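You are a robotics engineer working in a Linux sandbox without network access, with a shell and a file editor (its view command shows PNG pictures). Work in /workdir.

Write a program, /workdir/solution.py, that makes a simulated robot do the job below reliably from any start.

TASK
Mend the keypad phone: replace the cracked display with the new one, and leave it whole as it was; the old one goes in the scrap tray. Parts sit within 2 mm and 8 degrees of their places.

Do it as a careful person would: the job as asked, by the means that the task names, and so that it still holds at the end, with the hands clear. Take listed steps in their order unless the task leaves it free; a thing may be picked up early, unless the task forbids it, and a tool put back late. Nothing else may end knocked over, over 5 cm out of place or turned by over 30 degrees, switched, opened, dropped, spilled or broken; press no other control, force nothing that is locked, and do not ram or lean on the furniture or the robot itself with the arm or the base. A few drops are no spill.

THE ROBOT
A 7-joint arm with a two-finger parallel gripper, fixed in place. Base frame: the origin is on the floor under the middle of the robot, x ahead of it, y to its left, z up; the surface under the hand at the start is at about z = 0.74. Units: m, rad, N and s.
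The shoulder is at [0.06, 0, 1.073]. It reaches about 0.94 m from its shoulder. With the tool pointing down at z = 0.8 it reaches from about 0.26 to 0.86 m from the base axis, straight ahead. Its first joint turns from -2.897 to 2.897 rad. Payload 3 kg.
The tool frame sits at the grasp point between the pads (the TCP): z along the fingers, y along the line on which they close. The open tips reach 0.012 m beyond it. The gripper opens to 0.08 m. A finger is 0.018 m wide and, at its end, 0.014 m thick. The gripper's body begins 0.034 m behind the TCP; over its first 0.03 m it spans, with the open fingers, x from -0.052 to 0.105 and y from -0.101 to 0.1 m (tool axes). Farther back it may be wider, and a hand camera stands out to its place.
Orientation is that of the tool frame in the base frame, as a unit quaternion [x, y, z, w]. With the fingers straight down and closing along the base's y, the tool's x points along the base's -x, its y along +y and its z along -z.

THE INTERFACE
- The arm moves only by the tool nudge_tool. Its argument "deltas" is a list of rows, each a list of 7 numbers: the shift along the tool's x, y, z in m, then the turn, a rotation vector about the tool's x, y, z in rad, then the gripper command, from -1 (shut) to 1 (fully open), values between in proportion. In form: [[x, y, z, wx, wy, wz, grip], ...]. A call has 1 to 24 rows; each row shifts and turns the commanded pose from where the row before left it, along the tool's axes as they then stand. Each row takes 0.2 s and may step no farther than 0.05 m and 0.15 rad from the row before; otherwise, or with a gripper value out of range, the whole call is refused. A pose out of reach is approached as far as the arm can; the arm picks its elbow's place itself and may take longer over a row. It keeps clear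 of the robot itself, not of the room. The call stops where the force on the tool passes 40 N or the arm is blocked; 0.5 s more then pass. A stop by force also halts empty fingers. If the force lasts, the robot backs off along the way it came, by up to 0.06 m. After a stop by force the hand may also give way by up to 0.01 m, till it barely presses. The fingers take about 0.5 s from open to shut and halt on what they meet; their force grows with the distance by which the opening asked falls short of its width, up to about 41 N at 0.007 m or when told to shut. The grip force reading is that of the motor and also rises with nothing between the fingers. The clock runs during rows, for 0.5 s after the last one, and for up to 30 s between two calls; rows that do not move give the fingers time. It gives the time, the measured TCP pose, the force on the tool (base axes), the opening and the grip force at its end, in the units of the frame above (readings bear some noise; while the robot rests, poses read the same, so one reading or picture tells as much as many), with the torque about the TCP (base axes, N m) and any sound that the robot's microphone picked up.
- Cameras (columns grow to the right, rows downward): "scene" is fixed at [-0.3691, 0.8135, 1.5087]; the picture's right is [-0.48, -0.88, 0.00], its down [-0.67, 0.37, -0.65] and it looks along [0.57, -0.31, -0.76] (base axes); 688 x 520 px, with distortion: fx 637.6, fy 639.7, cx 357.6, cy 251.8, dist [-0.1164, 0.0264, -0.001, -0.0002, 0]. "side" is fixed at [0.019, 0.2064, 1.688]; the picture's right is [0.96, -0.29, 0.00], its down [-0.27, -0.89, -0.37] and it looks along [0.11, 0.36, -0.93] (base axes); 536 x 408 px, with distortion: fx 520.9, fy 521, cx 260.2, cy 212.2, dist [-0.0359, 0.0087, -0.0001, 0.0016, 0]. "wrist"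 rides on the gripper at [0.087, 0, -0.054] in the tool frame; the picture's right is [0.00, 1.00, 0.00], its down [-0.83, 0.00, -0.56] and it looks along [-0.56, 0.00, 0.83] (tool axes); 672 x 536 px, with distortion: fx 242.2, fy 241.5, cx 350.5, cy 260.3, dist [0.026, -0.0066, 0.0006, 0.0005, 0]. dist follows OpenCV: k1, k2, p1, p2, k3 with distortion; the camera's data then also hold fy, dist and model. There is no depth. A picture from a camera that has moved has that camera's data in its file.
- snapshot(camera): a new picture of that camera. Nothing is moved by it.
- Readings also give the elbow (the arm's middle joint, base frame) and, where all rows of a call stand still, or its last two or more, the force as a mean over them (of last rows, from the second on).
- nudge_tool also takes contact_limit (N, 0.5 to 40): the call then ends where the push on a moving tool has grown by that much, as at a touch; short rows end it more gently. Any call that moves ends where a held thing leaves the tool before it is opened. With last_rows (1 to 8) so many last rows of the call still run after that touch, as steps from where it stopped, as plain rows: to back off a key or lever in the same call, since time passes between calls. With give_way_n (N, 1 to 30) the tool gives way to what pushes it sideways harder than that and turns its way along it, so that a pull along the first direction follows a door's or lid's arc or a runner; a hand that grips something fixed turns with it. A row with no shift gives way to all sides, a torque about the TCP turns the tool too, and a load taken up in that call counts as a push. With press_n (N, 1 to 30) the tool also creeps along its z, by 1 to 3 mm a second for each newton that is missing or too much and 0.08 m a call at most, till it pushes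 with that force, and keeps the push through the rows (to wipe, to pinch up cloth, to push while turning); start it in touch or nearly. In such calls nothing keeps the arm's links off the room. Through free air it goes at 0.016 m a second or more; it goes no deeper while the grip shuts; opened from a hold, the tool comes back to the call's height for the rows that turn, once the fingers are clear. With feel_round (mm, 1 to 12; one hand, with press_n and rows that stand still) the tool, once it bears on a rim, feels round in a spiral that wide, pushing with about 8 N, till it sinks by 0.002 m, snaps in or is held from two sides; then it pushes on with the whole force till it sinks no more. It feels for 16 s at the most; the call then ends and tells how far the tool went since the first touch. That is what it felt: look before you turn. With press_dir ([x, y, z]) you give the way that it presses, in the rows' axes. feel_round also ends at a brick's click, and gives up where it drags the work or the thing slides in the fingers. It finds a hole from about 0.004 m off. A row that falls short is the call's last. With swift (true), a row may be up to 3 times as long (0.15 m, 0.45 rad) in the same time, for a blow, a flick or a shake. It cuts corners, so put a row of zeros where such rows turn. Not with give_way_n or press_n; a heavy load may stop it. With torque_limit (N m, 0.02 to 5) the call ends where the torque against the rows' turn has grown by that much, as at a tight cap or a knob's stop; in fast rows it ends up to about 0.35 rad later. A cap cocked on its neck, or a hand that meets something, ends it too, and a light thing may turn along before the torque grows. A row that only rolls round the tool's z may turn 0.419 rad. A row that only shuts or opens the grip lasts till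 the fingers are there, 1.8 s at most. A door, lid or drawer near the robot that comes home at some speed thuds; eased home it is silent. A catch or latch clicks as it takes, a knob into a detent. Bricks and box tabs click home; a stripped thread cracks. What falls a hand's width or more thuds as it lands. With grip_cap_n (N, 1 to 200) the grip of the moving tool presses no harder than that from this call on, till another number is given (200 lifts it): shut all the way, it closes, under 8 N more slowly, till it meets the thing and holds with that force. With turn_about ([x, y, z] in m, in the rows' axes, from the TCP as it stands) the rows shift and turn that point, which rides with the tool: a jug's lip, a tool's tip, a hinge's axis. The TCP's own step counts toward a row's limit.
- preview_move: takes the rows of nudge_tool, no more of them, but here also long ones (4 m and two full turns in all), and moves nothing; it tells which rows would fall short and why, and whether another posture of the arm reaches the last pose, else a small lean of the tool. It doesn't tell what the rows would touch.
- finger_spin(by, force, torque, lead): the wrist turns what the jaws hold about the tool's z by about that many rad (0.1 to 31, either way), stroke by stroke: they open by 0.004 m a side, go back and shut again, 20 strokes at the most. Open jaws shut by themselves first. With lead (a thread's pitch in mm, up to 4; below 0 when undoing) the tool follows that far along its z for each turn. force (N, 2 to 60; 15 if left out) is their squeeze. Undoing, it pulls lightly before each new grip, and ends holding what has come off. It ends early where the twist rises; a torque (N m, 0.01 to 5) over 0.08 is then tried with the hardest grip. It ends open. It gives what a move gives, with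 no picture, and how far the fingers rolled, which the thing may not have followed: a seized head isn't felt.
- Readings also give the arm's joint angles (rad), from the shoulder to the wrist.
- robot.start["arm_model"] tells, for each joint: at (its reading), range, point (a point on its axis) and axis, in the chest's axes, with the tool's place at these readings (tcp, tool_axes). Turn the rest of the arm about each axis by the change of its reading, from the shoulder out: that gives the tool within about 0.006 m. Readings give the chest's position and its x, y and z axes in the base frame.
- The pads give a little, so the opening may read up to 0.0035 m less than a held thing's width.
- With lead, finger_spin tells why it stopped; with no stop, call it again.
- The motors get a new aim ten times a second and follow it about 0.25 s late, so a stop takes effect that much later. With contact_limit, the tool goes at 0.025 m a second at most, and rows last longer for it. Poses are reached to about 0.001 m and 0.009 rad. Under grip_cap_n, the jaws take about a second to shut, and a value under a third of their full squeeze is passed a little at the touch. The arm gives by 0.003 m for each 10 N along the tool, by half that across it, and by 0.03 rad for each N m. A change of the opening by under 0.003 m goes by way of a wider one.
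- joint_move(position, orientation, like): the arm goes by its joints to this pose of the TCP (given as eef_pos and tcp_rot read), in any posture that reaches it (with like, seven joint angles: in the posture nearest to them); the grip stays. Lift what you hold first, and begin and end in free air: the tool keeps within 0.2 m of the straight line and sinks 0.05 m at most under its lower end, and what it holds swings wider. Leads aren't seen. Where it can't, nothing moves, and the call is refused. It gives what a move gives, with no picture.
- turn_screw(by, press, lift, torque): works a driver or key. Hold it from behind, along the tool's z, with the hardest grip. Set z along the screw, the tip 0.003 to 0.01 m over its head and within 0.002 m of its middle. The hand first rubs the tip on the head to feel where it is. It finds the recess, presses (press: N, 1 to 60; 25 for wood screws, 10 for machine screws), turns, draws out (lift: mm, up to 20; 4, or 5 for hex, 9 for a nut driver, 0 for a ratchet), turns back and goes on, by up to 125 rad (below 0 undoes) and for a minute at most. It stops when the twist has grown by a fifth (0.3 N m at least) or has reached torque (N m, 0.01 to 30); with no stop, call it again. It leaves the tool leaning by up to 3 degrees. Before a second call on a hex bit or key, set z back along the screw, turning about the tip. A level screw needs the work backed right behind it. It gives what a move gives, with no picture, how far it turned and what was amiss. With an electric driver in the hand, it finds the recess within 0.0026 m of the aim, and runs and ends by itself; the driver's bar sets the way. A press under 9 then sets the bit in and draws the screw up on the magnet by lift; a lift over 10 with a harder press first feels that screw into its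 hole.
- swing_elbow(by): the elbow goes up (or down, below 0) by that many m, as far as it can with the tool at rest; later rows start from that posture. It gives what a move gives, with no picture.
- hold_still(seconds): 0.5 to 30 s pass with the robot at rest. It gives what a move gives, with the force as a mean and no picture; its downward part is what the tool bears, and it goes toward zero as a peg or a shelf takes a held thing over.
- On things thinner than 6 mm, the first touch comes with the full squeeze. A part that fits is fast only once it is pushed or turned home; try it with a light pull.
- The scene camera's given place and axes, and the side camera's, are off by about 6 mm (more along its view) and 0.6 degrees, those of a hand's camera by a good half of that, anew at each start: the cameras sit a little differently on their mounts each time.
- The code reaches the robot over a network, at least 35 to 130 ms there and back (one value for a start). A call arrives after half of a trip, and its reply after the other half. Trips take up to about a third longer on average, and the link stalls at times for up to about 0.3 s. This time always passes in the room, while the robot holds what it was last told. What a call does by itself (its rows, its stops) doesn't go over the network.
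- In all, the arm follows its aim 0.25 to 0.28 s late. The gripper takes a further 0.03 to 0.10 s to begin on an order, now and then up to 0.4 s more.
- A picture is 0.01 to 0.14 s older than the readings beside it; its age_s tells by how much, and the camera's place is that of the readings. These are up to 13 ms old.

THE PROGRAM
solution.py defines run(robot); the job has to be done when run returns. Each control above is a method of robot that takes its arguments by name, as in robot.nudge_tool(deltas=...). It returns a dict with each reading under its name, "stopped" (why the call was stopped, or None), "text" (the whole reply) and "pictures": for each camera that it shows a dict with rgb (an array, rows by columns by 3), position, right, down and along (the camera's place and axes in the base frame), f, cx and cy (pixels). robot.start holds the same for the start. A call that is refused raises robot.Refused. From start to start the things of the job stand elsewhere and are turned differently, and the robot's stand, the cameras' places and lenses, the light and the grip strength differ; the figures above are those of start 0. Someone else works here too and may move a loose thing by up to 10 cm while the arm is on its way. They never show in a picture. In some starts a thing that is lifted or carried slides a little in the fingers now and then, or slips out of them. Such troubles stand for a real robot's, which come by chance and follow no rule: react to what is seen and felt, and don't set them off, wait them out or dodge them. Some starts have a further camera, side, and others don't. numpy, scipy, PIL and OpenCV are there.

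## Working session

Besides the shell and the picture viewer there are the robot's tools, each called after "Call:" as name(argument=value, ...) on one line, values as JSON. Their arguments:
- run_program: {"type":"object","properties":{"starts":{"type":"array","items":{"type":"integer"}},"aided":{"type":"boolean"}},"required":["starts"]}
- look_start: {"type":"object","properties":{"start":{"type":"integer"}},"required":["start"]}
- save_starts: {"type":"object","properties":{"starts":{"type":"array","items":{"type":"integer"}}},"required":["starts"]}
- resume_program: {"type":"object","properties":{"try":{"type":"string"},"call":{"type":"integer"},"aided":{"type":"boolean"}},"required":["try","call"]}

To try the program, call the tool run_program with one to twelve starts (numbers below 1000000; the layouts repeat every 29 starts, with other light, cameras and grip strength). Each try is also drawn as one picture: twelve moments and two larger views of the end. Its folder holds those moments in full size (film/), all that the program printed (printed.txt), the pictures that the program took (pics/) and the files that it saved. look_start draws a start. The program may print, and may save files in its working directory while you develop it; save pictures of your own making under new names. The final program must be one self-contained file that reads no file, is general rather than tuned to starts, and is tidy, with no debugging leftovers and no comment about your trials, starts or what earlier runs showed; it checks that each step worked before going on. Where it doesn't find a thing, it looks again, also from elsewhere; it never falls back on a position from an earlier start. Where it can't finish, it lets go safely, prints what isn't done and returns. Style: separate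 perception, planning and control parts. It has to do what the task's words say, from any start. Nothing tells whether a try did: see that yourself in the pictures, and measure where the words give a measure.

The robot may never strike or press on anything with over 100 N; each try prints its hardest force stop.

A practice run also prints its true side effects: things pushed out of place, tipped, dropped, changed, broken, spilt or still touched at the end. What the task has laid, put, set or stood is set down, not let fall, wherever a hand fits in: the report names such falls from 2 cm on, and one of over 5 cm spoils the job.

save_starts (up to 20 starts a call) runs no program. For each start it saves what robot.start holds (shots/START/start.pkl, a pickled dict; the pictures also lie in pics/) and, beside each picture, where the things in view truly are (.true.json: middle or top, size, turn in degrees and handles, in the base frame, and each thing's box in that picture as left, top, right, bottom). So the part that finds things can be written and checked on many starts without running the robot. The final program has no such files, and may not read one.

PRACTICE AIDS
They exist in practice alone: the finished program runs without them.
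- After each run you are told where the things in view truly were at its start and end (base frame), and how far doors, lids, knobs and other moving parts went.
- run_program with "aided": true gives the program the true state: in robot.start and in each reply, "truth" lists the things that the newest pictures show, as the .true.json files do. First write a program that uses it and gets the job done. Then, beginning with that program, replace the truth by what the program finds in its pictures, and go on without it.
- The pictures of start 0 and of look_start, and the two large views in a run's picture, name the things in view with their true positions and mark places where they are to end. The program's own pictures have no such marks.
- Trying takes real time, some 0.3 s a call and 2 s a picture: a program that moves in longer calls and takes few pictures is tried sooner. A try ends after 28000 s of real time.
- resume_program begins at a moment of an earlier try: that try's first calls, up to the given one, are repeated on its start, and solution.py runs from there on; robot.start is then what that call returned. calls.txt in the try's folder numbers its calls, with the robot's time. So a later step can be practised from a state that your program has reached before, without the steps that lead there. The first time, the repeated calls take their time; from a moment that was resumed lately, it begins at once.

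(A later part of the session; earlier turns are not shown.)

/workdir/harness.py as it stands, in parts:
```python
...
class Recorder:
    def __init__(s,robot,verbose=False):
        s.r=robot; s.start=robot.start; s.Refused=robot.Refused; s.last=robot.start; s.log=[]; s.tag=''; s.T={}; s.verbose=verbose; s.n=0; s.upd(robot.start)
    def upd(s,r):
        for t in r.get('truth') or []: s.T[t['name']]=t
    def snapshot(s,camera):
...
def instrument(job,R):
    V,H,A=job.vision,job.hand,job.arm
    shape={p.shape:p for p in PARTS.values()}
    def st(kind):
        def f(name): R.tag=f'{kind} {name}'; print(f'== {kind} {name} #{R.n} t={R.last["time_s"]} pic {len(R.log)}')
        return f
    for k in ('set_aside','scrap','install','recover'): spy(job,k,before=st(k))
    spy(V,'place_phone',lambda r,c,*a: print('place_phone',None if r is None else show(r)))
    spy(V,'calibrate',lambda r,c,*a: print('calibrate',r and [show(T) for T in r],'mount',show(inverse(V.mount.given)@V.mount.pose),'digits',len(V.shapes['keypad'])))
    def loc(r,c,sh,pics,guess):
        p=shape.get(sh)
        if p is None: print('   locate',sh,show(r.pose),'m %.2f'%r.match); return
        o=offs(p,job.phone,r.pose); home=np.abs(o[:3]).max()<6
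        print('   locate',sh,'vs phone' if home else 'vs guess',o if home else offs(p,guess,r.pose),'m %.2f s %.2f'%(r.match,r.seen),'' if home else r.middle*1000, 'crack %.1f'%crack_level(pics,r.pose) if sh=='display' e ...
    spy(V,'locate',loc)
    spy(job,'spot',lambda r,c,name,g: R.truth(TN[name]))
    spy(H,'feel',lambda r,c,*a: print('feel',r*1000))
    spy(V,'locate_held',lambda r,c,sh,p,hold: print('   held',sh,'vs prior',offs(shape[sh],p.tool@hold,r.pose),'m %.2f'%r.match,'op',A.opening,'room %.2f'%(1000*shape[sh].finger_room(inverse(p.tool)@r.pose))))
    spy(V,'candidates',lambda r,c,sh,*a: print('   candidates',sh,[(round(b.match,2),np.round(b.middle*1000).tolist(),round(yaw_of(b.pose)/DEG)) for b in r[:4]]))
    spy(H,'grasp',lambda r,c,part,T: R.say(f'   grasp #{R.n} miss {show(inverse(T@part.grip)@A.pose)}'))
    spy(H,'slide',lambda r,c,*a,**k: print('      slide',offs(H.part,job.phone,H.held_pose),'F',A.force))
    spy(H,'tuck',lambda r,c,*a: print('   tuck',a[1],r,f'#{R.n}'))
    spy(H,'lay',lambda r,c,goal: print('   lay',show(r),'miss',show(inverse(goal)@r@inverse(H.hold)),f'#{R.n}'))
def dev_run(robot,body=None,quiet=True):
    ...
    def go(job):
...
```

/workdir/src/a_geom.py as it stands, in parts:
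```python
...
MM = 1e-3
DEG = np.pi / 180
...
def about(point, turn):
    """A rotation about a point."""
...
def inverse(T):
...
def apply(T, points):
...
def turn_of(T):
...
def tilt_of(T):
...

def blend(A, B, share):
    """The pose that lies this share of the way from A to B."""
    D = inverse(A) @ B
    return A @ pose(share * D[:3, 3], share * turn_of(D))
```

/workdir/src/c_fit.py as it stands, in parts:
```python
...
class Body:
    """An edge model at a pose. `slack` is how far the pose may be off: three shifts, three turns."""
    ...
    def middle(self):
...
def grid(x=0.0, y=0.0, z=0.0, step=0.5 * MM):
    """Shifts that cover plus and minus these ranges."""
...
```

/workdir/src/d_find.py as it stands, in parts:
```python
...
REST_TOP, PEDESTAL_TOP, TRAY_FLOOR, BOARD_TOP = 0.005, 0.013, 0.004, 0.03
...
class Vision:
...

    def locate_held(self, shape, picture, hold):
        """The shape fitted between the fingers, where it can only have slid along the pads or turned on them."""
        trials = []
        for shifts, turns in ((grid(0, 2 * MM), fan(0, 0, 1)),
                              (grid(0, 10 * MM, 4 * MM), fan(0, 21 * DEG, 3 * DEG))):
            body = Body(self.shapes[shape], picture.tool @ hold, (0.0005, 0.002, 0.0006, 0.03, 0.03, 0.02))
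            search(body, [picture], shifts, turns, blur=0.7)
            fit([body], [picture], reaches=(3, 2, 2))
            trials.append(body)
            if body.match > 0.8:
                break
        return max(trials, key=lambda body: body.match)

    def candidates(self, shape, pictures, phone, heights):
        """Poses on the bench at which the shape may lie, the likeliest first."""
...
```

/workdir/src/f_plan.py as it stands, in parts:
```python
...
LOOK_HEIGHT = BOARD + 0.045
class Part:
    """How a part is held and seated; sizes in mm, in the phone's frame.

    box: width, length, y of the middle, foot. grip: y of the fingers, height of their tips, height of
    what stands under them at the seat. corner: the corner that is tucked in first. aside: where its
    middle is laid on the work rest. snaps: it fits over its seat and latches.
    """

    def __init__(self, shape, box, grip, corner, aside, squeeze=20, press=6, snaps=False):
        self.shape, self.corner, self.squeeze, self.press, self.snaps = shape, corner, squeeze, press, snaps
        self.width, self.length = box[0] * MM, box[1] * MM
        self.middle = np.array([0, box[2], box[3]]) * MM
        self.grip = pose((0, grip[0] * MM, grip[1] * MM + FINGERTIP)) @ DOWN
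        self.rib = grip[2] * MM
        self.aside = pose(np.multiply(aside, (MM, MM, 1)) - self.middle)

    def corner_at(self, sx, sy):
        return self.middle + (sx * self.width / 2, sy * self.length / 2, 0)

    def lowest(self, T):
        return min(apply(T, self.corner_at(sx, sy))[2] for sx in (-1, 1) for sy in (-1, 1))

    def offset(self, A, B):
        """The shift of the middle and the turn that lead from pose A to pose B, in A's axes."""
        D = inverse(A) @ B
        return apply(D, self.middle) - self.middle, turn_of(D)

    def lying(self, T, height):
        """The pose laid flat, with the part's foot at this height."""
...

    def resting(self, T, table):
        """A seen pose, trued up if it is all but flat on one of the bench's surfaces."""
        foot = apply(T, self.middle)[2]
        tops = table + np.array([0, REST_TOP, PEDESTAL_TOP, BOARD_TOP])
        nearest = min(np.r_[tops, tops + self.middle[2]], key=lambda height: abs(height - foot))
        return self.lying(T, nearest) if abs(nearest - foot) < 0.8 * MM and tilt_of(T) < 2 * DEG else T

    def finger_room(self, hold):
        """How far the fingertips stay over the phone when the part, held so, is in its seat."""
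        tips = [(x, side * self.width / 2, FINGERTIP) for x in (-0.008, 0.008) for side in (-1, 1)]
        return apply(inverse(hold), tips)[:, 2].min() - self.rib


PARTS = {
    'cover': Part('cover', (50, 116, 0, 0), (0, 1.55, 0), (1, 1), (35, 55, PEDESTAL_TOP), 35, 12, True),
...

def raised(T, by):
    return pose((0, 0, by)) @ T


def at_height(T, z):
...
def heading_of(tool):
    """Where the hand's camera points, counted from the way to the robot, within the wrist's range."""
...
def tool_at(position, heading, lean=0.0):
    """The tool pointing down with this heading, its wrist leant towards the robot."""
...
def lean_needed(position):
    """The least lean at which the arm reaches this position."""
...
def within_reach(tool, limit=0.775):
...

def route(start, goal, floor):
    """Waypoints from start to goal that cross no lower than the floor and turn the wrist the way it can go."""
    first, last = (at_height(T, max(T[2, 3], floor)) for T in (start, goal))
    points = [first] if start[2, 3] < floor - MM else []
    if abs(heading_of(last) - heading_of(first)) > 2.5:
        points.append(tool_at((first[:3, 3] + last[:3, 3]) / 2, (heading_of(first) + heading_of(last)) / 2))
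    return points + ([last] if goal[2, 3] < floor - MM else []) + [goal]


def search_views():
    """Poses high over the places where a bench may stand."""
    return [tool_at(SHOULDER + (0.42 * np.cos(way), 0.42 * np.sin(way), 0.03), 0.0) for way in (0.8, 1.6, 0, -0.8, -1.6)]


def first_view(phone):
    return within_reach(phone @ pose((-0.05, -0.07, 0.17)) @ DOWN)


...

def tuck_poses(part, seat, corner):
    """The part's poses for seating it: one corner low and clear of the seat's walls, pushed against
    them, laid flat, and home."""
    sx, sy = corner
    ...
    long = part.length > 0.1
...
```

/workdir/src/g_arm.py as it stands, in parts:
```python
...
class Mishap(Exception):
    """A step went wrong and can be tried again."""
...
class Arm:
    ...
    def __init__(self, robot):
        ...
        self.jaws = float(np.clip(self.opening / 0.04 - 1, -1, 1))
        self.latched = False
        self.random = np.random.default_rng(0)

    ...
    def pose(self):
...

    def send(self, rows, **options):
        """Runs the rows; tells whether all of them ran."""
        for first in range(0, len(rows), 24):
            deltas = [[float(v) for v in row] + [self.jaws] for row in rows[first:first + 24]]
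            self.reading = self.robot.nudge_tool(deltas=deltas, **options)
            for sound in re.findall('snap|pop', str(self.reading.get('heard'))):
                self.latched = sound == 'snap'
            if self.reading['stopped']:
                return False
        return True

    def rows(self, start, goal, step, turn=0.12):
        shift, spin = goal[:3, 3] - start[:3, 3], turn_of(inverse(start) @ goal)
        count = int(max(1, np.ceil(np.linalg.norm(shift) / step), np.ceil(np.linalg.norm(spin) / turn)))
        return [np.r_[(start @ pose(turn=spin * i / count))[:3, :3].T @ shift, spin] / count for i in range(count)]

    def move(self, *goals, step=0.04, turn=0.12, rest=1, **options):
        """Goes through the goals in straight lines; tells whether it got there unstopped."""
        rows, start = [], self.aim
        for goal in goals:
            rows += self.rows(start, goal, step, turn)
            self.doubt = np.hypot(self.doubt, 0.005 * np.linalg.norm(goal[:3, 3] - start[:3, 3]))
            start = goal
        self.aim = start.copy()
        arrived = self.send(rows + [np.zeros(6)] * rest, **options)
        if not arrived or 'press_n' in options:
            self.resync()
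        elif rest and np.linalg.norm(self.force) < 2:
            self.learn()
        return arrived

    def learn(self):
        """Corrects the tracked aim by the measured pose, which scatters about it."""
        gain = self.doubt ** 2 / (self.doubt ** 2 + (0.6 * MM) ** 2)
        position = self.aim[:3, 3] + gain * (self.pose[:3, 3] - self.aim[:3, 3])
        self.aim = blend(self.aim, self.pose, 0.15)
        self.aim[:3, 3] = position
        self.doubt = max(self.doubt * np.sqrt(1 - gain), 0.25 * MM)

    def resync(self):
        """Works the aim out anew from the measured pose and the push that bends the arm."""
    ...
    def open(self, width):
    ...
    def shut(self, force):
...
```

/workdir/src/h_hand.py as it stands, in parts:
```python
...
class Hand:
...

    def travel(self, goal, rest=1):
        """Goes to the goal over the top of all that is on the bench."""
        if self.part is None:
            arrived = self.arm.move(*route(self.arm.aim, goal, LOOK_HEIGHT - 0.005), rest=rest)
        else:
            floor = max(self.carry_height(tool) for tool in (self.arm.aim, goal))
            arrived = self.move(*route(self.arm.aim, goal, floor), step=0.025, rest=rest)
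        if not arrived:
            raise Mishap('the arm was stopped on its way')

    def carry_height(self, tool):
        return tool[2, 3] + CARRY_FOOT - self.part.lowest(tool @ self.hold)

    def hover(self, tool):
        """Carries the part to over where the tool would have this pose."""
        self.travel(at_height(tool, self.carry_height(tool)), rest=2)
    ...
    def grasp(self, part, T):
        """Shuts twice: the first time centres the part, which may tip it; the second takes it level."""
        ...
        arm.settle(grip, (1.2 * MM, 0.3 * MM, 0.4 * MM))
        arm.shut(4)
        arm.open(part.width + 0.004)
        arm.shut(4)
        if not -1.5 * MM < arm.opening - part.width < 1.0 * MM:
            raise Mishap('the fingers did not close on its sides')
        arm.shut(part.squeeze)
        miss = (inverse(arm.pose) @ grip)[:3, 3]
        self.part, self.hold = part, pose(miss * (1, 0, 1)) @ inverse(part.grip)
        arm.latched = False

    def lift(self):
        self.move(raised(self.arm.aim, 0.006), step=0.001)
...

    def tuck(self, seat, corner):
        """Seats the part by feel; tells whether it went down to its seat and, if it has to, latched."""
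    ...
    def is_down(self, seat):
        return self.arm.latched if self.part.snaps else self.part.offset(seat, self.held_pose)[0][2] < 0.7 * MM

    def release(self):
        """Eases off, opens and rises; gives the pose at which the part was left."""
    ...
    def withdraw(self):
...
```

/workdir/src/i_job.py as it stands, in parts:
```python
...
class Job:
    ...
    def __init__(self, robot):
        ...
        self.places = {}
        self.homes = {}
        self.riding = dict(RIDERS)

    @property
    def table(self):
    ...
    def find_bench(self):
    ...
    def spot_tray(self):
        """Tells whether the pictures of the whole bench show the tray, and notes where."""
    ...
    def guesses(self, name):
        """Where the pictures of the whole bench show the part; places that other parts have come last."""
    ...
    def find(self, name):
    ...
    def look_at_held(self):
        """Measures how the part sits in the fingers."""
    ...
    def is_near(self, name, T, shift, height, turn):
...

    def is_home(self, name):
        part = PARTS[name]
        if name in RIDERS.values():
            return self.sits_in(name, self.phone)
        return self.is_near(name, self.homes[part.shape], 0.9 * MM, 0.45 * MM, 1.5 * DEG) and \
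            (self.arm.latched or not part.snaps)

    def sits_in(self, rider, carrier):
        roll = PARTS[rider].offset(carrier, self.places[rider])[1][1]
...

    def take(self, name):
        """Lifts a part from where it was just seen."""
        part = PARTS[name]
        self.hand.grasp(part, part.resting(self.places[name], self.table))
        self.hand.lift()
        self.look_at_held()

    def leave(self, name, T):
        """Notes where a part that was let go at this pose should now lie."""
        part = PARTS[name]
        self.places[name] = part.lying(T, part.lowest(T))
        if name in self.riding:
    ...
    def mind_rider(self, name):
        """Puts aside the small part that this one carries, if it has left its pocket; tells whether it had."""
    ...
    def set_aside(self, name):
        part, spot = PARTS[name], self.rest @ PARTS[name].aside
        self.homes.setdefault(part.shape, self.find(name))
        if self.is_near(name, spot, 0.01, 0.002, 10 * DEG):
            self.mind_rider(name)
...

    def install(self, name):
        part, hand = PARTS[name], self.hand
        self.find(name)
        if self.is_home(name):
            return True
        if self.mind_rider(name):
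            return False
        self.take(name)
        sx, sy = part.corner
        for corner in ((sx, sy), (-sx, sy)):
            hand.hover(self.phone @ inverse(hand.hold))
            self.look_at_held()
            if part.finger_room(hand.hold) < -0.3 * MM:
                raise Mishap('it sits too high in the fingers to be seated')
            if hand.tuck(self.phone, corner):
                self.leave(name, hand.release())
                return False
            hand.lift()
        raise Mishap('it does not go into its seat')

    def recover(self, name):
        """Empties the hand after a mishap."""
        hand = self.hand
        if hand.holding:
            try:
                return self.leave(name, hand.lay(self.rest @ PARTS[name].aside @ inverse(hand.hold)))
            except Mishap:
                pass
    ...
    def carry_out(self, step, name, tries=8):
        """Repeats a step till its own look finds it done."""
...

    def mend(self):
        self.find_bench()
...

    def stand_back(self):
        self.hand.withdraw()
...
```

```bash
cd /workdir && python - <<'E'
def sub(path,old,new,count=1):
    s=open(path).read()
    assert s.count(old)>=1,(path,old)
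    open(path,'w').write(s.replace(old,new,count))
def between(path,start,end,new):
    s=open(path).read(); a=s.index(start); b=s.index(end,a) if end else len(s)
    open(path,'w').write(s[:a]+new+s[b:])

# geometry
sub('src/a_geom.py','''def blend(A, B, share):
    """The pose that lies this share of the way from A to B."""
    D = inverse(A) @ B
    return A @ pose(share * D[:3, 3], share * turn_of(D))
''','''def step_between(A, B):
    """The shift and the turn, in A's axes, that lead from pose A to pose B."""
    D = inverse(A) @ B
    return np.r_[D[:3, 3], turn_of(D)]


def blend(A, B, share):
    """The pose that lies this share of the way from A to B."""
    return A @ pose(*np.split(share * step_between(A, B), 2))
''')

# arm
G='src/g_arm.py'
sub(G,"        self.latched = False\n","        self.latches, self.snapped = 0, False\n")
between(G,'    def send(self','    def learn(','''    def send(self, rows, **options):
        """Runs the rows and listens for latches; tells whether the rows ran unstopped."""
        deltas = [[round(float(v), 7) for v in row] + [self.jaws] for row in rows]
        self.reading = self.robot.nudge_tool(deltas=deltas, **options)
        for sound in re.findall('snap|pop', str(self.reading.get('heard'))):
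            self.snapped = sound == 'snap'
            self.latches = max(0, self.latches + (1 if self.snapped else -1))
        return not self.reading['stopped']

    def move(self, *goals, step=0.04, turn=0.12, rest=1, **options):
        """Goes through the goals in straight lines; tells whether it got there unstopped."""
        path = [self.aim]
        for goal in goals:
            start = path[-1]
            shift, spin = np.linalg.norm(step_between(start, goal).reshape(2, 3), axis=1)
            count = int(max(1, np.ceil(shift / step), np.ceil(spin / turn)))
            path += [blend(start, goal, (i + 1) / count) for i in range(count)]
            self.doubt = np.hypot(self.doubt, 0.005 * shift)
        path += path[-1:] * rest
        pressing = 'press_n' in options
        for first in range(0, len(path) - 1, 24):
            leg = path[first:first + 25]
            self.aim = leg[-1].copy()
            if not self.send(list(map(step_between, leg, leg[1:])), **options) or not (pressing or self.on_course()):
                self.resync()
                return False
        if pressing:
            self.resync()
        elif rest and np.linalg.norm(self.force) < 2:
            self.learn()
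        return True

    def on_course(self):
        shift, spin = np.linalg.norm(step_between(self.aim, self.pose).reshape(2, 3), axis=1)
        return shift < 0.006 and spin < 0.04

''')

# plan
F='src/f_plan.py'
between(F,'def route(','def search_views','''def route(start, goal, floor):
    """Waypoints from start to goal that cross no lower than the floor, and turn the wrist within easy
    reach and the way it can go."""
    first, last = (at_height(T, max(T[2, 3], floor)) for T in (start, goal))
    inner = [tool_at(within_reach(T)[:3, 3], heading_of(T)) for T in (first, last)]
    swing = abs(heading_of(last) - heading_of(first))
    points = [first] if start[2, 3] < floor - MM else []
    if swing > 0.7 and lean_needed(first[:3, 3]) > 0:
        points.append(inner[0])
    if swing > 2.5:
        points.append(tool_at((inner[0][:3, 3] + inner[1][:3, 3]) / 2, (heading_of(first) + heading_of(last)) / 2))
    if swing > 0.7 and lean_needed(last[:3, 3]) > 0:
        points.append(inner[1])
    return points + ([last] if goal[2, 3] < floor - MM else []) + [goal]


''')
sub(F,'''    what stands under them at the seat. corner: the corner that is tucked in first. aside: where its
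    middle is laid on the work rest. snaps: it fits over its seat and latches.
    """

    def __init__(self, shape, box, grip, corner, aside, squeeze=20, press=6, snaps=False):
        self.shape, self.corner, self.squeeze, self.press, self.snaps = shape, corner, squeeze, press, snaps
''','''    what stands under them at the seat. tuck: points to the corner that goes in first, and tells how far
    from its place that corner is lowered. aside: where its middle is laid on the work rest. latches:
    for a part that fits over its seat and latches, how many latches of the phone then hold.
    """

    def __init__(self, shape, box, grip, tuck, aside, squeeze=20, press=6, latches=0):
        self.shape, self.squeeze, self.press, self.latches = shape, squeeze, press, latches
        self.tuck = np.array([*tuck, 0]) * MM
''')
between(F,'    def lowest(self','    def offset(','''    def corners(self, T):
        return apply(T, [self.corner_at(sx, sy) for sx in (-1, 1) for sy in (-1, 1)])

    def lowest(self, T):
        return self.corners(T)[:, 2].min()

''')
between(F,'    def resting(','    def finger_room','''    def resting(self, T, table):
        """A seen pose laid flat on the surface of the bench that it all but lies on; None if there is none."""
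        foot = apply(T, self.middle)[2]
        tops = table + np.array([0, REST_TOP, PEDESTAL_TOP, BOARD_TOP])
        nearest = min(np.r_[tops, tops + self.middle[2]], key=lambda height: abs(height - foot))
        return self.lying(T, nearest) if abs(nearest - foot) < 1.1 * MM and tilt_of(T) < 2.5 * DEG else None

''')
between(F,'PARTS = {','def raised','''DISPLAY = Part('display', (36, 42, 21.5, 0), (21.5, 1.85, 1.2), (1.5, 1.5), (-40, 15, PEDESTAL_TOP))
PARTS = {
    'cover': Part('cover', (50, 116, 0, 0), (0, 1.55, 0), (1, 1), (35, 55, PEDESTAL_TOP), 35, 12, latches=2),
    'keypad': Part('keypad', (40, 48.8, -27.5, 0), (-27.5, 2.85, 1.8), (1.5, -0.6), (-40, 92, PEDESTAL_TOP)),
    'rocker': Part('rocker', (14.8, 11.7, -11.5, 5), (-11.5, 8.9, 8.3), (1, -1), (35, -60, PEDESTAL_TOP), 10, 3),
    'frame': Part('frame', (39.4, 46, 22, 0), (22, 1.55, 0), (1.5, 1.5), (0, -95, REST_TOP), 20, 12, latches=1),
    'speaker': Part('speaker', (16, 8, 49.5, 2), (55.5, 3.6, 1.9), (1, -1), (-40, -60, PEDESTAL_TOP), 10, 3),
    'old display': DISPLAY,
    'new display': DISPLAY,
}
RIDERS = {'keypad': 'rocker', 'frame': 'speaker'}


''')
between(F,'def tuck_poses',None,'''def tuck_poses(part, seat, side):
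    """The part's poses for seating it: one corner low and clear of the seat's walls, pushed against
    them, laid flat, and home."""
    sx, sy, _ = np.sign(part.tuck) * (side, 1, 0)
    inward = part.tuck * (side, 1, 0) * (-1 if part.latches else 1)
    tilt = about(part.corner_at(sx, sy), (-sy * min(2, 0.12 / part.length) * DEG, sx * 2 * DEG, 0))
    clear, pushed = seat @ pose(-inward), seat @ pose(np.sign(inward) * 0.8 * MM)
    return clear @ tilt, pushed @ tilt, pushed, seat
''')

# vision
D='src/d_find.py'
sub(D,"(0.0005, 0.002, 0.0006, 0.03, 0.03, 0.02))","(0.0005, 0.002, give, 0.03, 0.03, 0.02))")
sub(D,'''        for shifts, turns in ((grid(0, 2 * MM), fan(0, 0, 1)),
                              (grid(0, 10 * MM, 4 * MM), fan(0, 21 * DEG, 3 * DEG))):
''','''        for shifts, turns, give in ((grid(0, 1.5 * MM), fan(0, 0, 1), 0.15 * MM),
                                    (grid(0, 10 * MM, 4 * MM), fan(0, 21 * DEG, 3 * DEG), 0.6 * MM)):
''')
sub(D,'''            if body.match > 0.8:
                break
        return max(trials, key=lambda body: body.match)

    def candidates''','''            if body.match > 0.6:
                break
        return max(trials, key=lambda body: body.match)

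    def candidates''')
sub(D,'''    def locate_held(''','''    def locate_flat(self, shape, pictures, T):
        """The pose refined for a shape that is known to lie level at this height."""
        body = Body(self.shapes[shape], T, (0.001, 0.001, 0, 0, 0, 0.02))
        fit([body], pictures, reaches=(2, 2))
        return body.pose

    def locate_held(''')

# hand
H='src/h_hand.py'
between(H,'    def travel(','    def carry_height','''    def travel(self, goal, rest=1):
        """Goes to the goal over the top of all that is on the bench."""
        for _ in range(2):
            if self.part is None:
                arrived = self.arm.move(*route(self.arm.aim, goal, LOOK_HEIGHT - 0.005), rest=rest)
            else:
                floor = max(self.carry_height(tool) for tool in (self.arm.aim, goal))
                arrived = self.move(*route(self.arm.aim, goal, floor), step=0.025, rest=rest)
            if arrived:
                return
            if self.arm.reading['stopped']:
                break
        raise Mishap('the arm did not get to where it was sent')

''')
between(H,'        arm.shut(4)\n        arm.open(part.width + 0.004)','    def lift(','''        arm.shut(4)
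        arm.open(part.width + 0.004)
        for force in (4, part.squeeze):
            arm.shut(force)
            if not -2 * MM < arm.opening - part.width < 1.0 * MM:
                arm.open(part.width + 0.006)
                raise Mishap('the fingers did not close on its sides')
        miss = (inverse(arm.pose) @ grip)[:3, 3]
        self.part, self.hold = part, pose(miss * (1, 0, 1)) @ inverse(part.grip)

''')
sub(H,'def tuck(self, seat, corner):','def tuck(self, seat, side):')
sub(H,'tuck_poses(part, seat, corner)','tuck_poses(part, seat, side)')
sub(H,'        arm.latched = False\n','        arm.snapped = False\n')
sub(H,"return self.arm.latched if self.part.snaps else","return self.arm.snapped if self.part.latches else")
sub(H,'''    def release(self):''','''    def press_home(self, part, seat):
        """Presses on both long sides of a part that lies in its seat, with the fingertips."""
        arm, tool = self.arm, seat @ part.grip
        arm.open(part.width - 0.007)
        self.travel(raised(tool, 0.012))
        arm.move(tool, step=0.001, contact_limit=2, rest=0)
        arm.move(arm.aim, rest=8, press_n=part.press)
        arm.move(arm.aim, rest=5, press_n=2)
        self.withdraw()

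    def release(self):''')

# job
J='src/i_job.py'
sub(J,"        self.homes = {}\n","")
sub(J,"        self.riding = dict(RIDERS)\n","        self.riding = dict(RIDERS)\n        self.arm.latches = PARTS['cover'].latches\n")
between(J,'    def is_home(','    def sits_in','''    def is_home(self, name):
        if name in RIDERS.values():
            return self.sits_in(name, self.phone)
        rise = PARTS[name].corners(self.places[name])[:, 2].max() - self.phone[2, 3]
        return self.is_near(name, self.phone, 1.2 * MM, 1.2 * MM, 2 * DEG) and rise < 1.15 * MM

''')
between(J,'    def take(','    def leave','''    def take(self, name):
        """Lifts a part from where it was just seen."""
        part, T = PARTS[name], self.places[name]
        flat = part.resting(T, self.table)
        self.hand.grasp(part, T if flat is None else self.vision.locate_flat(part.shape, self.pictures, flat))
        self.hand.lift()
        if part.latches:
            self.arm.latches = min(self.arm.latches, part.latches - 1)
        self.look_at_held()

''')
sub(J,"        self.homes.setdefault(part.shape, self.find(name))\n        if self.is_near(name, spot","        self.find(name)\n        if self.is_near(name, spot")
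sub(J,"        self.homes.setdefault(part.shape, self.find(name))\n","        self.find(name)\n")
sub(J,"part, spot = PARTS[name], self.rest @ PARTS[name].aside","spot = self.rest @ PARTS[name].aside")
between(J,'    def install(','    def recover','''    def install(self, name):
        part, hand = PARTS[name], self.hand
        self.find(name)
        if self.is_home(name):
            self.riding.update({carrier: rider for carrier, rider in RIDERS.items() if rider == name})
            return True
        if self.mind_rider(name):
            return False
        self.take(name)
        for side in (1, -1):
            hand.hover(self.phone @ inverse(hand.hold))
            self.look_at_held()
            if part.finger_room(hand.hold) < -0.5 * MM:
                raise Mishap('it sits too high in the fingers to be seated')
            if hand.tuck(self.phone, side):
                self.leave(name, hand.release())
                return False
            hand.lift()
        raise Mishap('it does not go into its seat')

    def make_fast(self, name):
        if self.arm.latches >= PARTS[name].latches:
            return True
        self.hand.press_home(PARTS[name], self.phone)
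        return False

''')
between(J,'    def mend(','    def stand_back','''    def open_up(self):
        for name in ('cover', 'keypad', 'frame'):
            self.carry_out(self.set_aside, name)

    def build_up(self):
        for name in ('new display', 'frame', 'speaker', 'keypad', 'rocker'):
            self.carry_out(self.install, name, tries=6)
        self.carry_out(self.make_fast, 'frame', tries=3)
        self.carry_out(self.install, 'cover', tries=4)
        self.carry_out(self.make_fast, 'cover', tries=3)

    def mend(self):
        self.find_bench()
        self.places.update({'new display': guess for guess in self.guesses('new display')[:1]})
        self.spot_tray()
        self.open_up()
        self.carry_out(self.scrap, 'old display')
        for _ in range(2):
            try:
                return self.build_up()
            except Stuck as trouble:
                print(f'Opening the phone again: {trouble}.')
                self.open_up()
        self.build_up()

''')

# harness
s=open('harness.py').read()
s=s.replace("for k in ('set_aside','scrap','install','recover')","for k in ('set_aside','scrap','install','recover','make_fast')")
s=s.replace("""                s.last=r
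""","""                s.last=r
                D=np.array(k.get('deltas',[[0]*7])); print(s.n,s.tag[:22],len(D),'d',np.round(D[:,:3].sum(0)*1000,1),{a:b for a,b in k.items() if a!='deltas'} or '',np.array(r['eef_pos'])*1000,r['tcp_rot'],r.get('mean force',r['contact_force']),r['opening'],(r['stopped'] or '')[:60],r.get('heard') or '',file=s.f)
""")
s=s.replace("s.verbose=verbose;","s.verbose=verbose; s.f=open('moves.txt','w',buffering=1);")
open('harness.py','w').write(s)
E
cat > solution.py <<'E'
import sys; sys.path.insert(0,'/workdir')
from harness import *
def run(robot): dev_run(robot)
E
python -c "import harness"; python -m pyflakes <(cat src/[a-z]_*.py) 2>&1 | head
```

```text
python3.13: No module named pyflakes
```

Call:
run_program(starts=[4,9,10,23], aided=true)

```text
start 4: the program ran to its end; ended at 539 s after 329 calls; force stops 0; side effects: none; picture: runs/023_start4/film.png
truly, at the start (base frame, m): new display middle [0.69, 0.336, 0.755], turned 24.0 degrees; keypad middle [0.57, 0.422, 0.774], turned 0.0 degrees; menu rocker middle [0.57, 0.438, 0.777], turned 0.0 degrees; display frame middle [0.57, 0.474, 0.773], turned 0.0 degrees; front cover middle [0.57, 0.45, 0.774], turned 0.0 degrees; cracked display middle [0.57, 0.471, 0.772], turned 0.0 degrees; scrap top [0.694, 0.488, 0.744], turned 114.0 degrees
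truly, at the end (base frame, m): new display middle [0.57, 0.47, 0.772], turned 0.0 degrees; keypad middle [0.57, 0.422, 0.774], turned 0.0 degrees; menu rocker middle [0.57, 0.438, 0.777], turned 2.0 degrees; display frame middle [0.57, 0.474, 0.773], turned 0.0 degrees; front cover middle [0.57, 0.45, 0.774], turned 0.0 degrees; cracked display middle [0.685, 0.482, 0.746], turned 128.0 degrees; scrap top [0.694, 0.488, 0.744], turned 114.0 degrees; work rest middle [0.415, 0.435, 0.75], turned 0.0 degrees; display rest middle [0.69, 0.336, 0.746], turned 21.0 degrees; scrap tray middle [0.694, 0.488, 0.751], turned 114.0 degrees; thumb nut middle [0.257, 0.379, 0.752], turned 180.0 degrees; keypad phone leaflet middle [0.539, 0.689, 0.873], turned -3.0 degrees; thumb nut middle [0.257, 0.431, 0.752], turned 180.0 degrees; thumb nut middle [0.257, 0.484, 0.752], turned 180.0 degrees; thumb nut middle [0.257, 0.537, 0.752], turned 180.0 degrees; nylon washer middle [0.212, 0.397, 0.755], turned 0.0 degrees
MENDED
calls 329 pics 71 sim 538.7 real 601

start 9: the program ran to its end; ended at 470 s after 299 calls; force stops 0; side effects: none; picture: runs/023_start9/film.png
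truly, at the start (base frame, m): new display middle [0.643, 0.42, 0.755], turned 14.0 degrees; keypad middle [0.52, 0.522, 0.774], turned 0.0 degrees; menu rocker middle [0.52, 0.538, 0.777], turned 0.0 degrees; display frame middle [0.52, 0.575, 0.773], turned 0.0 degrees; front cover middle [0.52, 0.55, 0.774], turned 0.0 degrees; cracked display middle [0.52, 0.571, 0.772], turned 0.0 degrees; scrap top [0.675, 0.605, 0.744], turned 0.0 degrees
truly, at the end (base frame, m): new display middle [0.52, 0.571, 0.772], turned 0.0 degrees; keypad middle [0.52, 0.522, 0.774], turned 0.0 degrees; menu rocker middle [0.521, 0.537, 0.777], turned 0.0 degrees; display frame middle [0.52, 0.575, 0.773], turned 0.0 degrees; front cover middle [0.52, 0.55, 0.774], turned 0.0 degrees; cracked display middle [0.668, 0.599, 0.746], turned 134.0 degrees; scrap top [0.675, 0.605, 0.744], turned 0.0 degrees; work rest middle [0.365, 0.535, 0.75], turned 0.0 degrees; display rest middle [0.643, 0.42, 0.746], turned 11.0 degrees; scrap tray middle [0.675, 0.605, 0.751], turned 0.0 degrees; thumb nut middle [0.207, 0.479, 0.752], turned 180.0 degrees; keypad phone leaflet middle [0.523, 0.784, 0.873], turned 1.0 degrees; thumb nut middle [0.207, 0.532, 0.752], turned 180.0 degrees; thumb nut middle [0.207, 0.584, 0.752], turned 180.0 degrees; thumb nut middle [0.207, 0.637, 0.752], turned 180.0 degrees; nylon washer middle [0.162, 0.497, 0.755], turned 0.0 degrees
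MENDED
calls 299 pics 62 sim 469.8 real 517

start 10: the program ran to its end; ended at 502 s after 319 calls; force stops 0; side effects: none; picture: runs/023_start10/film.png
truly, at the start (base frame, m): new display middle [0.289, 0.592, 0.755], turned 15.0 degrees; keypad middle [0.12, 0.672, 0.774], turned 0.0 degrees; menu rocker middle [0.12, 0.688, 0.777], turned 0.0 degrees; display frame middle [0.12, 0.725, 0.773], turned 0.0 degrees; front cover middle [0.12, 0.7, 0.774], turned 0.0 degrees; cracked display middle [0.12, 0.721, 0.772], turned 0.0 degrees; scrap top [0.275, 0.755, 0.744], turned 0.0 degrees; display rest middle [0.289, 0.592, 0.746], turned 12.0 degrees
truly, at the end (base frame, m): new display middle [0.12, 0.721, 0.772], turned 0.0 degrees; keypad middle [0.121, 0.672, 0.774], turned 0.0 degrees; menu rocker middle [0.121, 0.688, 0.777], turned 0.0 degrees; display frame middle [0.12, 0.725, 0.773], turned 0.0 degrees; front cover middle [0.12, 0.7, 0.774], turned 0.0 degrees; cracked display middle [0.276, 0.754, 0.746], turned 0.0 degrees; scrap top [0.275, 0.755, 0.744], turned 0.0 degrees; work rest middle [-0.035, 0.685, 0.75], turned 0.0 degrees; display rest middle [0.289, 0.592, 0.746], turned 12.0 degrees; scrap tray middle [0.275, 0.755, 0.751], turned 0.0 degrees; keypad phone leaflet middle [0.119, 0.928, 0.873], turned 0.0 degrees; thumb nut middle [-0.193, 0.629, 0.752], turned 180.0 degrees; thumb nut middle [-0.193, 0.682, 0.752], turned 180.0 degrees; thumb nut middle [-0.193, 0.734, 0.752], turned 180.0 degrees; thumb nut middle [-0.193, 0.787, 0.752], turned 180.0 degrees; nylon washer middle [-0.238, 0.647, 0.755], turned 0.0 degrees
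MENDED
calls 319 pics 66 sim 501.7 real 563

start 23: the program ran to its end; ended at 490 s after 305 calls; force stops 0; side effects: none; picture: runs/023_start23/film.png
truly, at the start (base frame, m): new display middle [0.679, 0.434, 0.755], turned 36.0 degrees; keypad middle [0.57, 0.522, 0.774], turned 0.0 degrees; menu rocker middle [0.57, 0.538, 0.777], turned 0.0 degrees; display frame middle [0.57, 0.575, 0.773], turned 0.0 degrees; front cover middle [0.57, 0.55, 0.774], turned 0.0 degrees; cracked display middle [0.57, 0.571, 0.772], turned 0.0 degrees; scrap top [0.687, 0.605, 0.744], turned -146.0 degrees; corner block middle [0.149, 0.43, 0.753], turned 0.0 degrees; nylon washer middle [0.212, 0.431, 0.755], turned 0.0 degrees; corner block middle [0.152, 0.496, 0.753], turned 90.0 degrees; nylon washer middle [0.212, 0.497, 0.755], turned 0.0 degrees; pressure plate middle [-0.015, 0.45, 0.756], turned 0.0 degrees; thumb nut middle [0.257, 0.479, 0.752], turned 180.0 degrees; corner block middle [0.152, 0.564, 0.753], turned 180.0 degrees; fittings board middle [0.2, 0.53, 0.746], turned 0.0 degrees; nylon washer middle [0.212, 0.563, 0.755], turned 0.0 degrees
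truly, at the end (base frame, m): new display middle [0.57, 0.571, 0.772], turned 0.0 degrees; keypad middle [0.57, 0.522, 0.774], turned 0.0 degrees; menu rocker middle [0.571, 0.538, 0.777], turned 0.0 degrees; display frame middle [0.57, 0.575, 0.773], turned 0.0 degrees; front cover middle [0.57, 0.55, 0.774], turned 0.0 degrees; cracked display middle [0.673, 0.592, 0.746], turned 134.0 degrees; scrap top [0.687, 0.605, 0.744], turned -146.0 degrees; work rest middle [0.415, 0.535, 0.75], turned 0.0 degrees; display rest middle [0.679, 0.434, 0.746], turned 33.0 degrees; scrap tray middle [0.687, 0.605, 0.751], turned -146.0 degrees; thumb nut middle [0.257, 0.479, 0.752], turned 180.0 degrees; thumb nut middle [0.257, 0.532, 0.752], turned 180.0 degrees; keypad phone leaflet middle [0.561, 0.8, 0.873], turned 0.0 degrees; thumb nut middle [0.257, 0.584, 0.752], turned 180.0 degrees; thumb nut middle [0.257, 0.637, 0.752], turned 180.0 degrees; nylon washer middle [0.212, 0.497, 0.755], turned 0.0 degrees
MENDED
calls 305 pics 62 sim 490.3 real 524
```

```bash
cd /workdir; ls; wc -l src/*.py harness.py; cat harness.py; cat ev.py
```

```text
__pycache__
ba.py
ba2.py
devlib.py
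dv.py
ev.py
exp1.py
harness.py
mont.py
mz.py
old
pics
runs
shots
solution.py
src
start0
summ.py
t1.py
t10.py
t11.py
t12.py
t13.py
t14.py
t15.py
t2.py
t3.py
t4.py
t5.py
t6.py
t7.py
t8.py
t9.py
v
vis.py
   63 src/a_geom.py
   72 src/b_models.py
  241 src/c_fit.py
  178 src/d_find.py
  197 src/f_plan.py
  104 src/g_arm.py
  138 src/h_hand.py
  290 src/i_job.py
   91 harness.py
 1374 total
import glob,pickle,sys,time,traceback,os
for f in sorted(glob.glob(os.environ.get('SRC','/workdir/src')+'/[a-z]_*.py')): exec(compile(open(f).read(),f,'exec'))
np.set_printoptions(suppress=True,linewidth=200,precision=2)
def show(T): return np.r_[T[:3,3]*1000,turn_of(T)/DEG]
class Recorder:
    def __init__(s,robot,verbose=False):
        s.r=robot; s.start=robot.start; s.Refused=robot.Refused; s.last=robot.start; s.log=[]; s.tag=''; s.T={}; s.verbose=verbose; s.f=open('moves.txt','w',buffering=1); s.n=0; s.upd(robot.start)
    def upd(s,r):
        for t in r.get('truth') or []: s.T[t['name']]=t
    def snapshot(s,camera):
        r=s.r.snapshot(camera=camera); s.upd(r); s.n+=1
        pic=dict(r['pictures'][camera]); pic['rgb']=cv2.imencode('.png',np.asarray(pic['rgb']))[1]
        s.log.append(dict(tag=s.tag,n=s.n,cam=camera,pic=pic,state={k:v for k,v in s.last.items() if k not in('pictures','truth','text')},truth=r.get('truth')))
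        return r
    def __getattr__(s,name):
        f=getattr(s.r,name)
        def g(**k):
            r=f(**k); s.n+=1
            if 'eef_pos' in r:
                s.last=r
                D=np.array(k.get('deltas',[[0]*7])); print(s.n,s.tag[:22],len(D),'d',np.round(D[:,:3].sum(0)*1000,1),{a:b for a,b in k.items() if a!='deltas'} or '',np.array(r['eef_pos'])*1000,r['tcp_rot'],r.get('mean force',r['contact_force']),r['opening'],(r['stopped'] or '')[:60],r.get('heard') or '',file=s.f)
                if s.verbose or r.get('heard') or (r['stopped'] and 'changed by as much' not in r['stopped']): s.say(f"      #{s.n} {len(k.get('deltas',()))} { {a:b for a,b in k.items() if a!='deltas'} or ''}")
            return r
        return g
    def say(s,tag):
        L=s.last
        print(tag,np.array(L['eef_pos'])*1000,'F',L.get('mean force',L['contact_force']),'op',L['opening'],L['gripper_force'],(L['stopped'] or '')[:150],L.get('heard') or '','t',L['time_s'])
    def truth(s,*names):
        for n in names:
            t=s.T.get(n)
            if t: print('      truth',n,(t.get('centre'),t.get('yaw'),t.get('tilt'),t.get('foot_top_z')))
    def save(s): pickle.dump(s.log,open('log.pkl','wb'))
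TN={'cover':'front cover','keypad':'keypad','rocker':'menu rocker','frame':'display frame','speaker':'ear speaker','old display':'cracked display','new display':'new display'}
def offs(part,A,B):
    a,b=part.offset(A,B); return np.r_[a*1000,b/DEG]
def spy(obj,name,after=None,before=None):
    f=getattr(obj,name)
    def g(*a,**k):
        c=before(*a,**k) if before else None
        r=f(*a,**k)
        if after: after(r,c,*a,**k)
        return r
    setattr(obj,name,g)
def instrument(job,R):
    V,H,A=job.vision,job.hand,job.arm
    shape={p.shape:p for p in PARTS.values()}
    def st(kind):
        def f(name): R.tag=f'{kind} {name}'; print(f'== {kind} {name} #{R.n} t={R.last["time_s"]} pic {len(R.log)}')
        return f
    for k in ('set_aside','scrap','install','recover','make_fast'): spy(job,k,before=st(k))
    spy(V,'place_phone',lambda r,c,*a: print('place_phone',None if r is None else show(r)))
    spy(V,'calibrate',lambda r,c,*a: print('calibrate',r and [show(T) for T in r],'mount',show(inverse(V.mount.given)@V.mount.pose),'digits',len(V.shapes['keypad'])))
    def loc(r,c,sh,pics,guess):
        p=shape.get(sh)
        if p is None: print('   locate',sh,show(r.pose),'m %.2f'%r.match); return
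        o=offs(p,job.phone,r.pose); home=np.abs(o[:3]).max()<6
        print('   locate',sh,'vs phone' if home else 'vs guess',o if home else offs(p,guess,r.pose),'m %.2f s %.2f'%(r.match,r.seen),'' if home else r.middle*1000, 'crack %.1f'%crack_level(pics,r.pose) if sh=='display' else '')
    spy(V,'locate',loc)
    spy(job,'spot',lambda r,c,name,g: R.truth(TN[name]))
    spy(H,'feel',lambda r,c,*a: print('feel',r*1000))
    spy(V,'locate_held',lambda r,c,sh,p,hold: print('   held',sh,'vs prior',offs(shape[sh],p.tool@hold,r.pose),'m %.2f'%r.match,'op',A.opening,'room %.2f'%(1000*shape[sh].finger_room(inverse(p.tool)@r.pose))))
    spy(V,'candidates',lambda r,c,sh,*a: print('   candidates',sh,[(round(b.match,2),np.round(b.middle*1000).tolist(),round(yaw_of(b.pose)/DEG)) for b in r[:4]]))
    spy(H,'grasp',lambda r,c,part,T: R.say(f'   grasp #{R.n} miss {show(inverse(T@part.grip)@A.pose)}'))
    spy(H,'slide',lambda r,c,*a,**k: print('      slide',offs(H.part,job.phone,H.held_pose),'F',A.force))
    spy(H,'tuck',lambda r,c,*a: print('   tuck',a[1],r,f'#{R.n}'))
    spy(H,'lay',lambda r,c,goal: print('   lay',show(r),'miss',show(inverse(goal)@r@inverse(H.hold)),f'#{R.n}'))
def dev_run(robot,body=None,quiet=True):
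    out=sys.stdout
    if quiet: sys.stdout=open('dev.txt','w',buffering=1)
    R=Recorder(robot); job=Job(R); instrument(job,R); t=time.time()
    try:
        try:
            (body or Job.mend)(job); print('MENDED')
        except (Stuck,Mishap,robot.Refused) as e: print('NOT DONE',repr(e))
        job.stand_back()
    except Exception: traceback.print_exc(file=sys.stdout)
    finally:
        R.save(); pickle.dump(dict(phone=job.phone,rest=job.rest,tray=job.tray,places=job.places,mount=job.vision.mount.pose,given=job.vision.mount.given,shapes=job.vision.shapes),open('state.pkl','wb'))
        print('calls',R.n,'pics',len(R.log),'sim',R.last['time_s'],'real %.0f'%(time.time()-t))
        if quiet: sys.stdout=out; print(''.join(open('dev.txt').readlines()[-2:])[-200:])
def resume_run(robot,run,body,quiet=True):
    d=f'/workdir/runs/{run}'; st=pickle.load(open(d+'/state.pkl','rb'))
    S=pickle.load(open(f'/workdir/shots/{int(d.split("start")[1])%29}/start.pkl','rb'))
    class Rb:
        def __init__(s): s.start=dict(robot.start,pictures=S['pictures']); s.Refused=robot.Refused
        def __getattr__(s,n): return getattr(robot,n)
    def go(job):
        V=job.vision; V.mount.given=st['given']; V.mount.pose=st['mount']; V.shapes['keypad']=st['shapes']['keypad']
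        job.phone,job.rest,job.tray=st['phone'],st['rest'],st['tray']; job.R=job.robot
        body(job,st)
    dev_run(Rb(),go,quiet)
import sys,glob,re
for d in sorted(glob.glob(f'runs/{sys.argv[1]}*')):
    import os
    f=d+'/dev.txt' if os.path.exists(d+'/dev.txt') else d+'/printed.txt'
    out=[]
    for l in open(f):
        if l.startswith('=='): out.append('|'+''.join(w[0] for w in l.split('#')[0].split()[1:]))
        elif l.startswith('The '): out.append('['+l.strip().split(':')[1].split(';')[0].strip()+']')
        elif 'tuck (' in l: out.append('T' if 'True' in l else 'tuckFAIL')
        elif l.startswith('NOT') or l.startswith('MENDED') or 'Error' in l: out.append(l.strip())
        else:
            m=re.findall(r'(snap|pop|thud|click|crack\w*) t ',l)
            if m and not l.strip().startswith('grasp'): out.append(m[0].upper())
    print(d[5:],' '.join(out))
```

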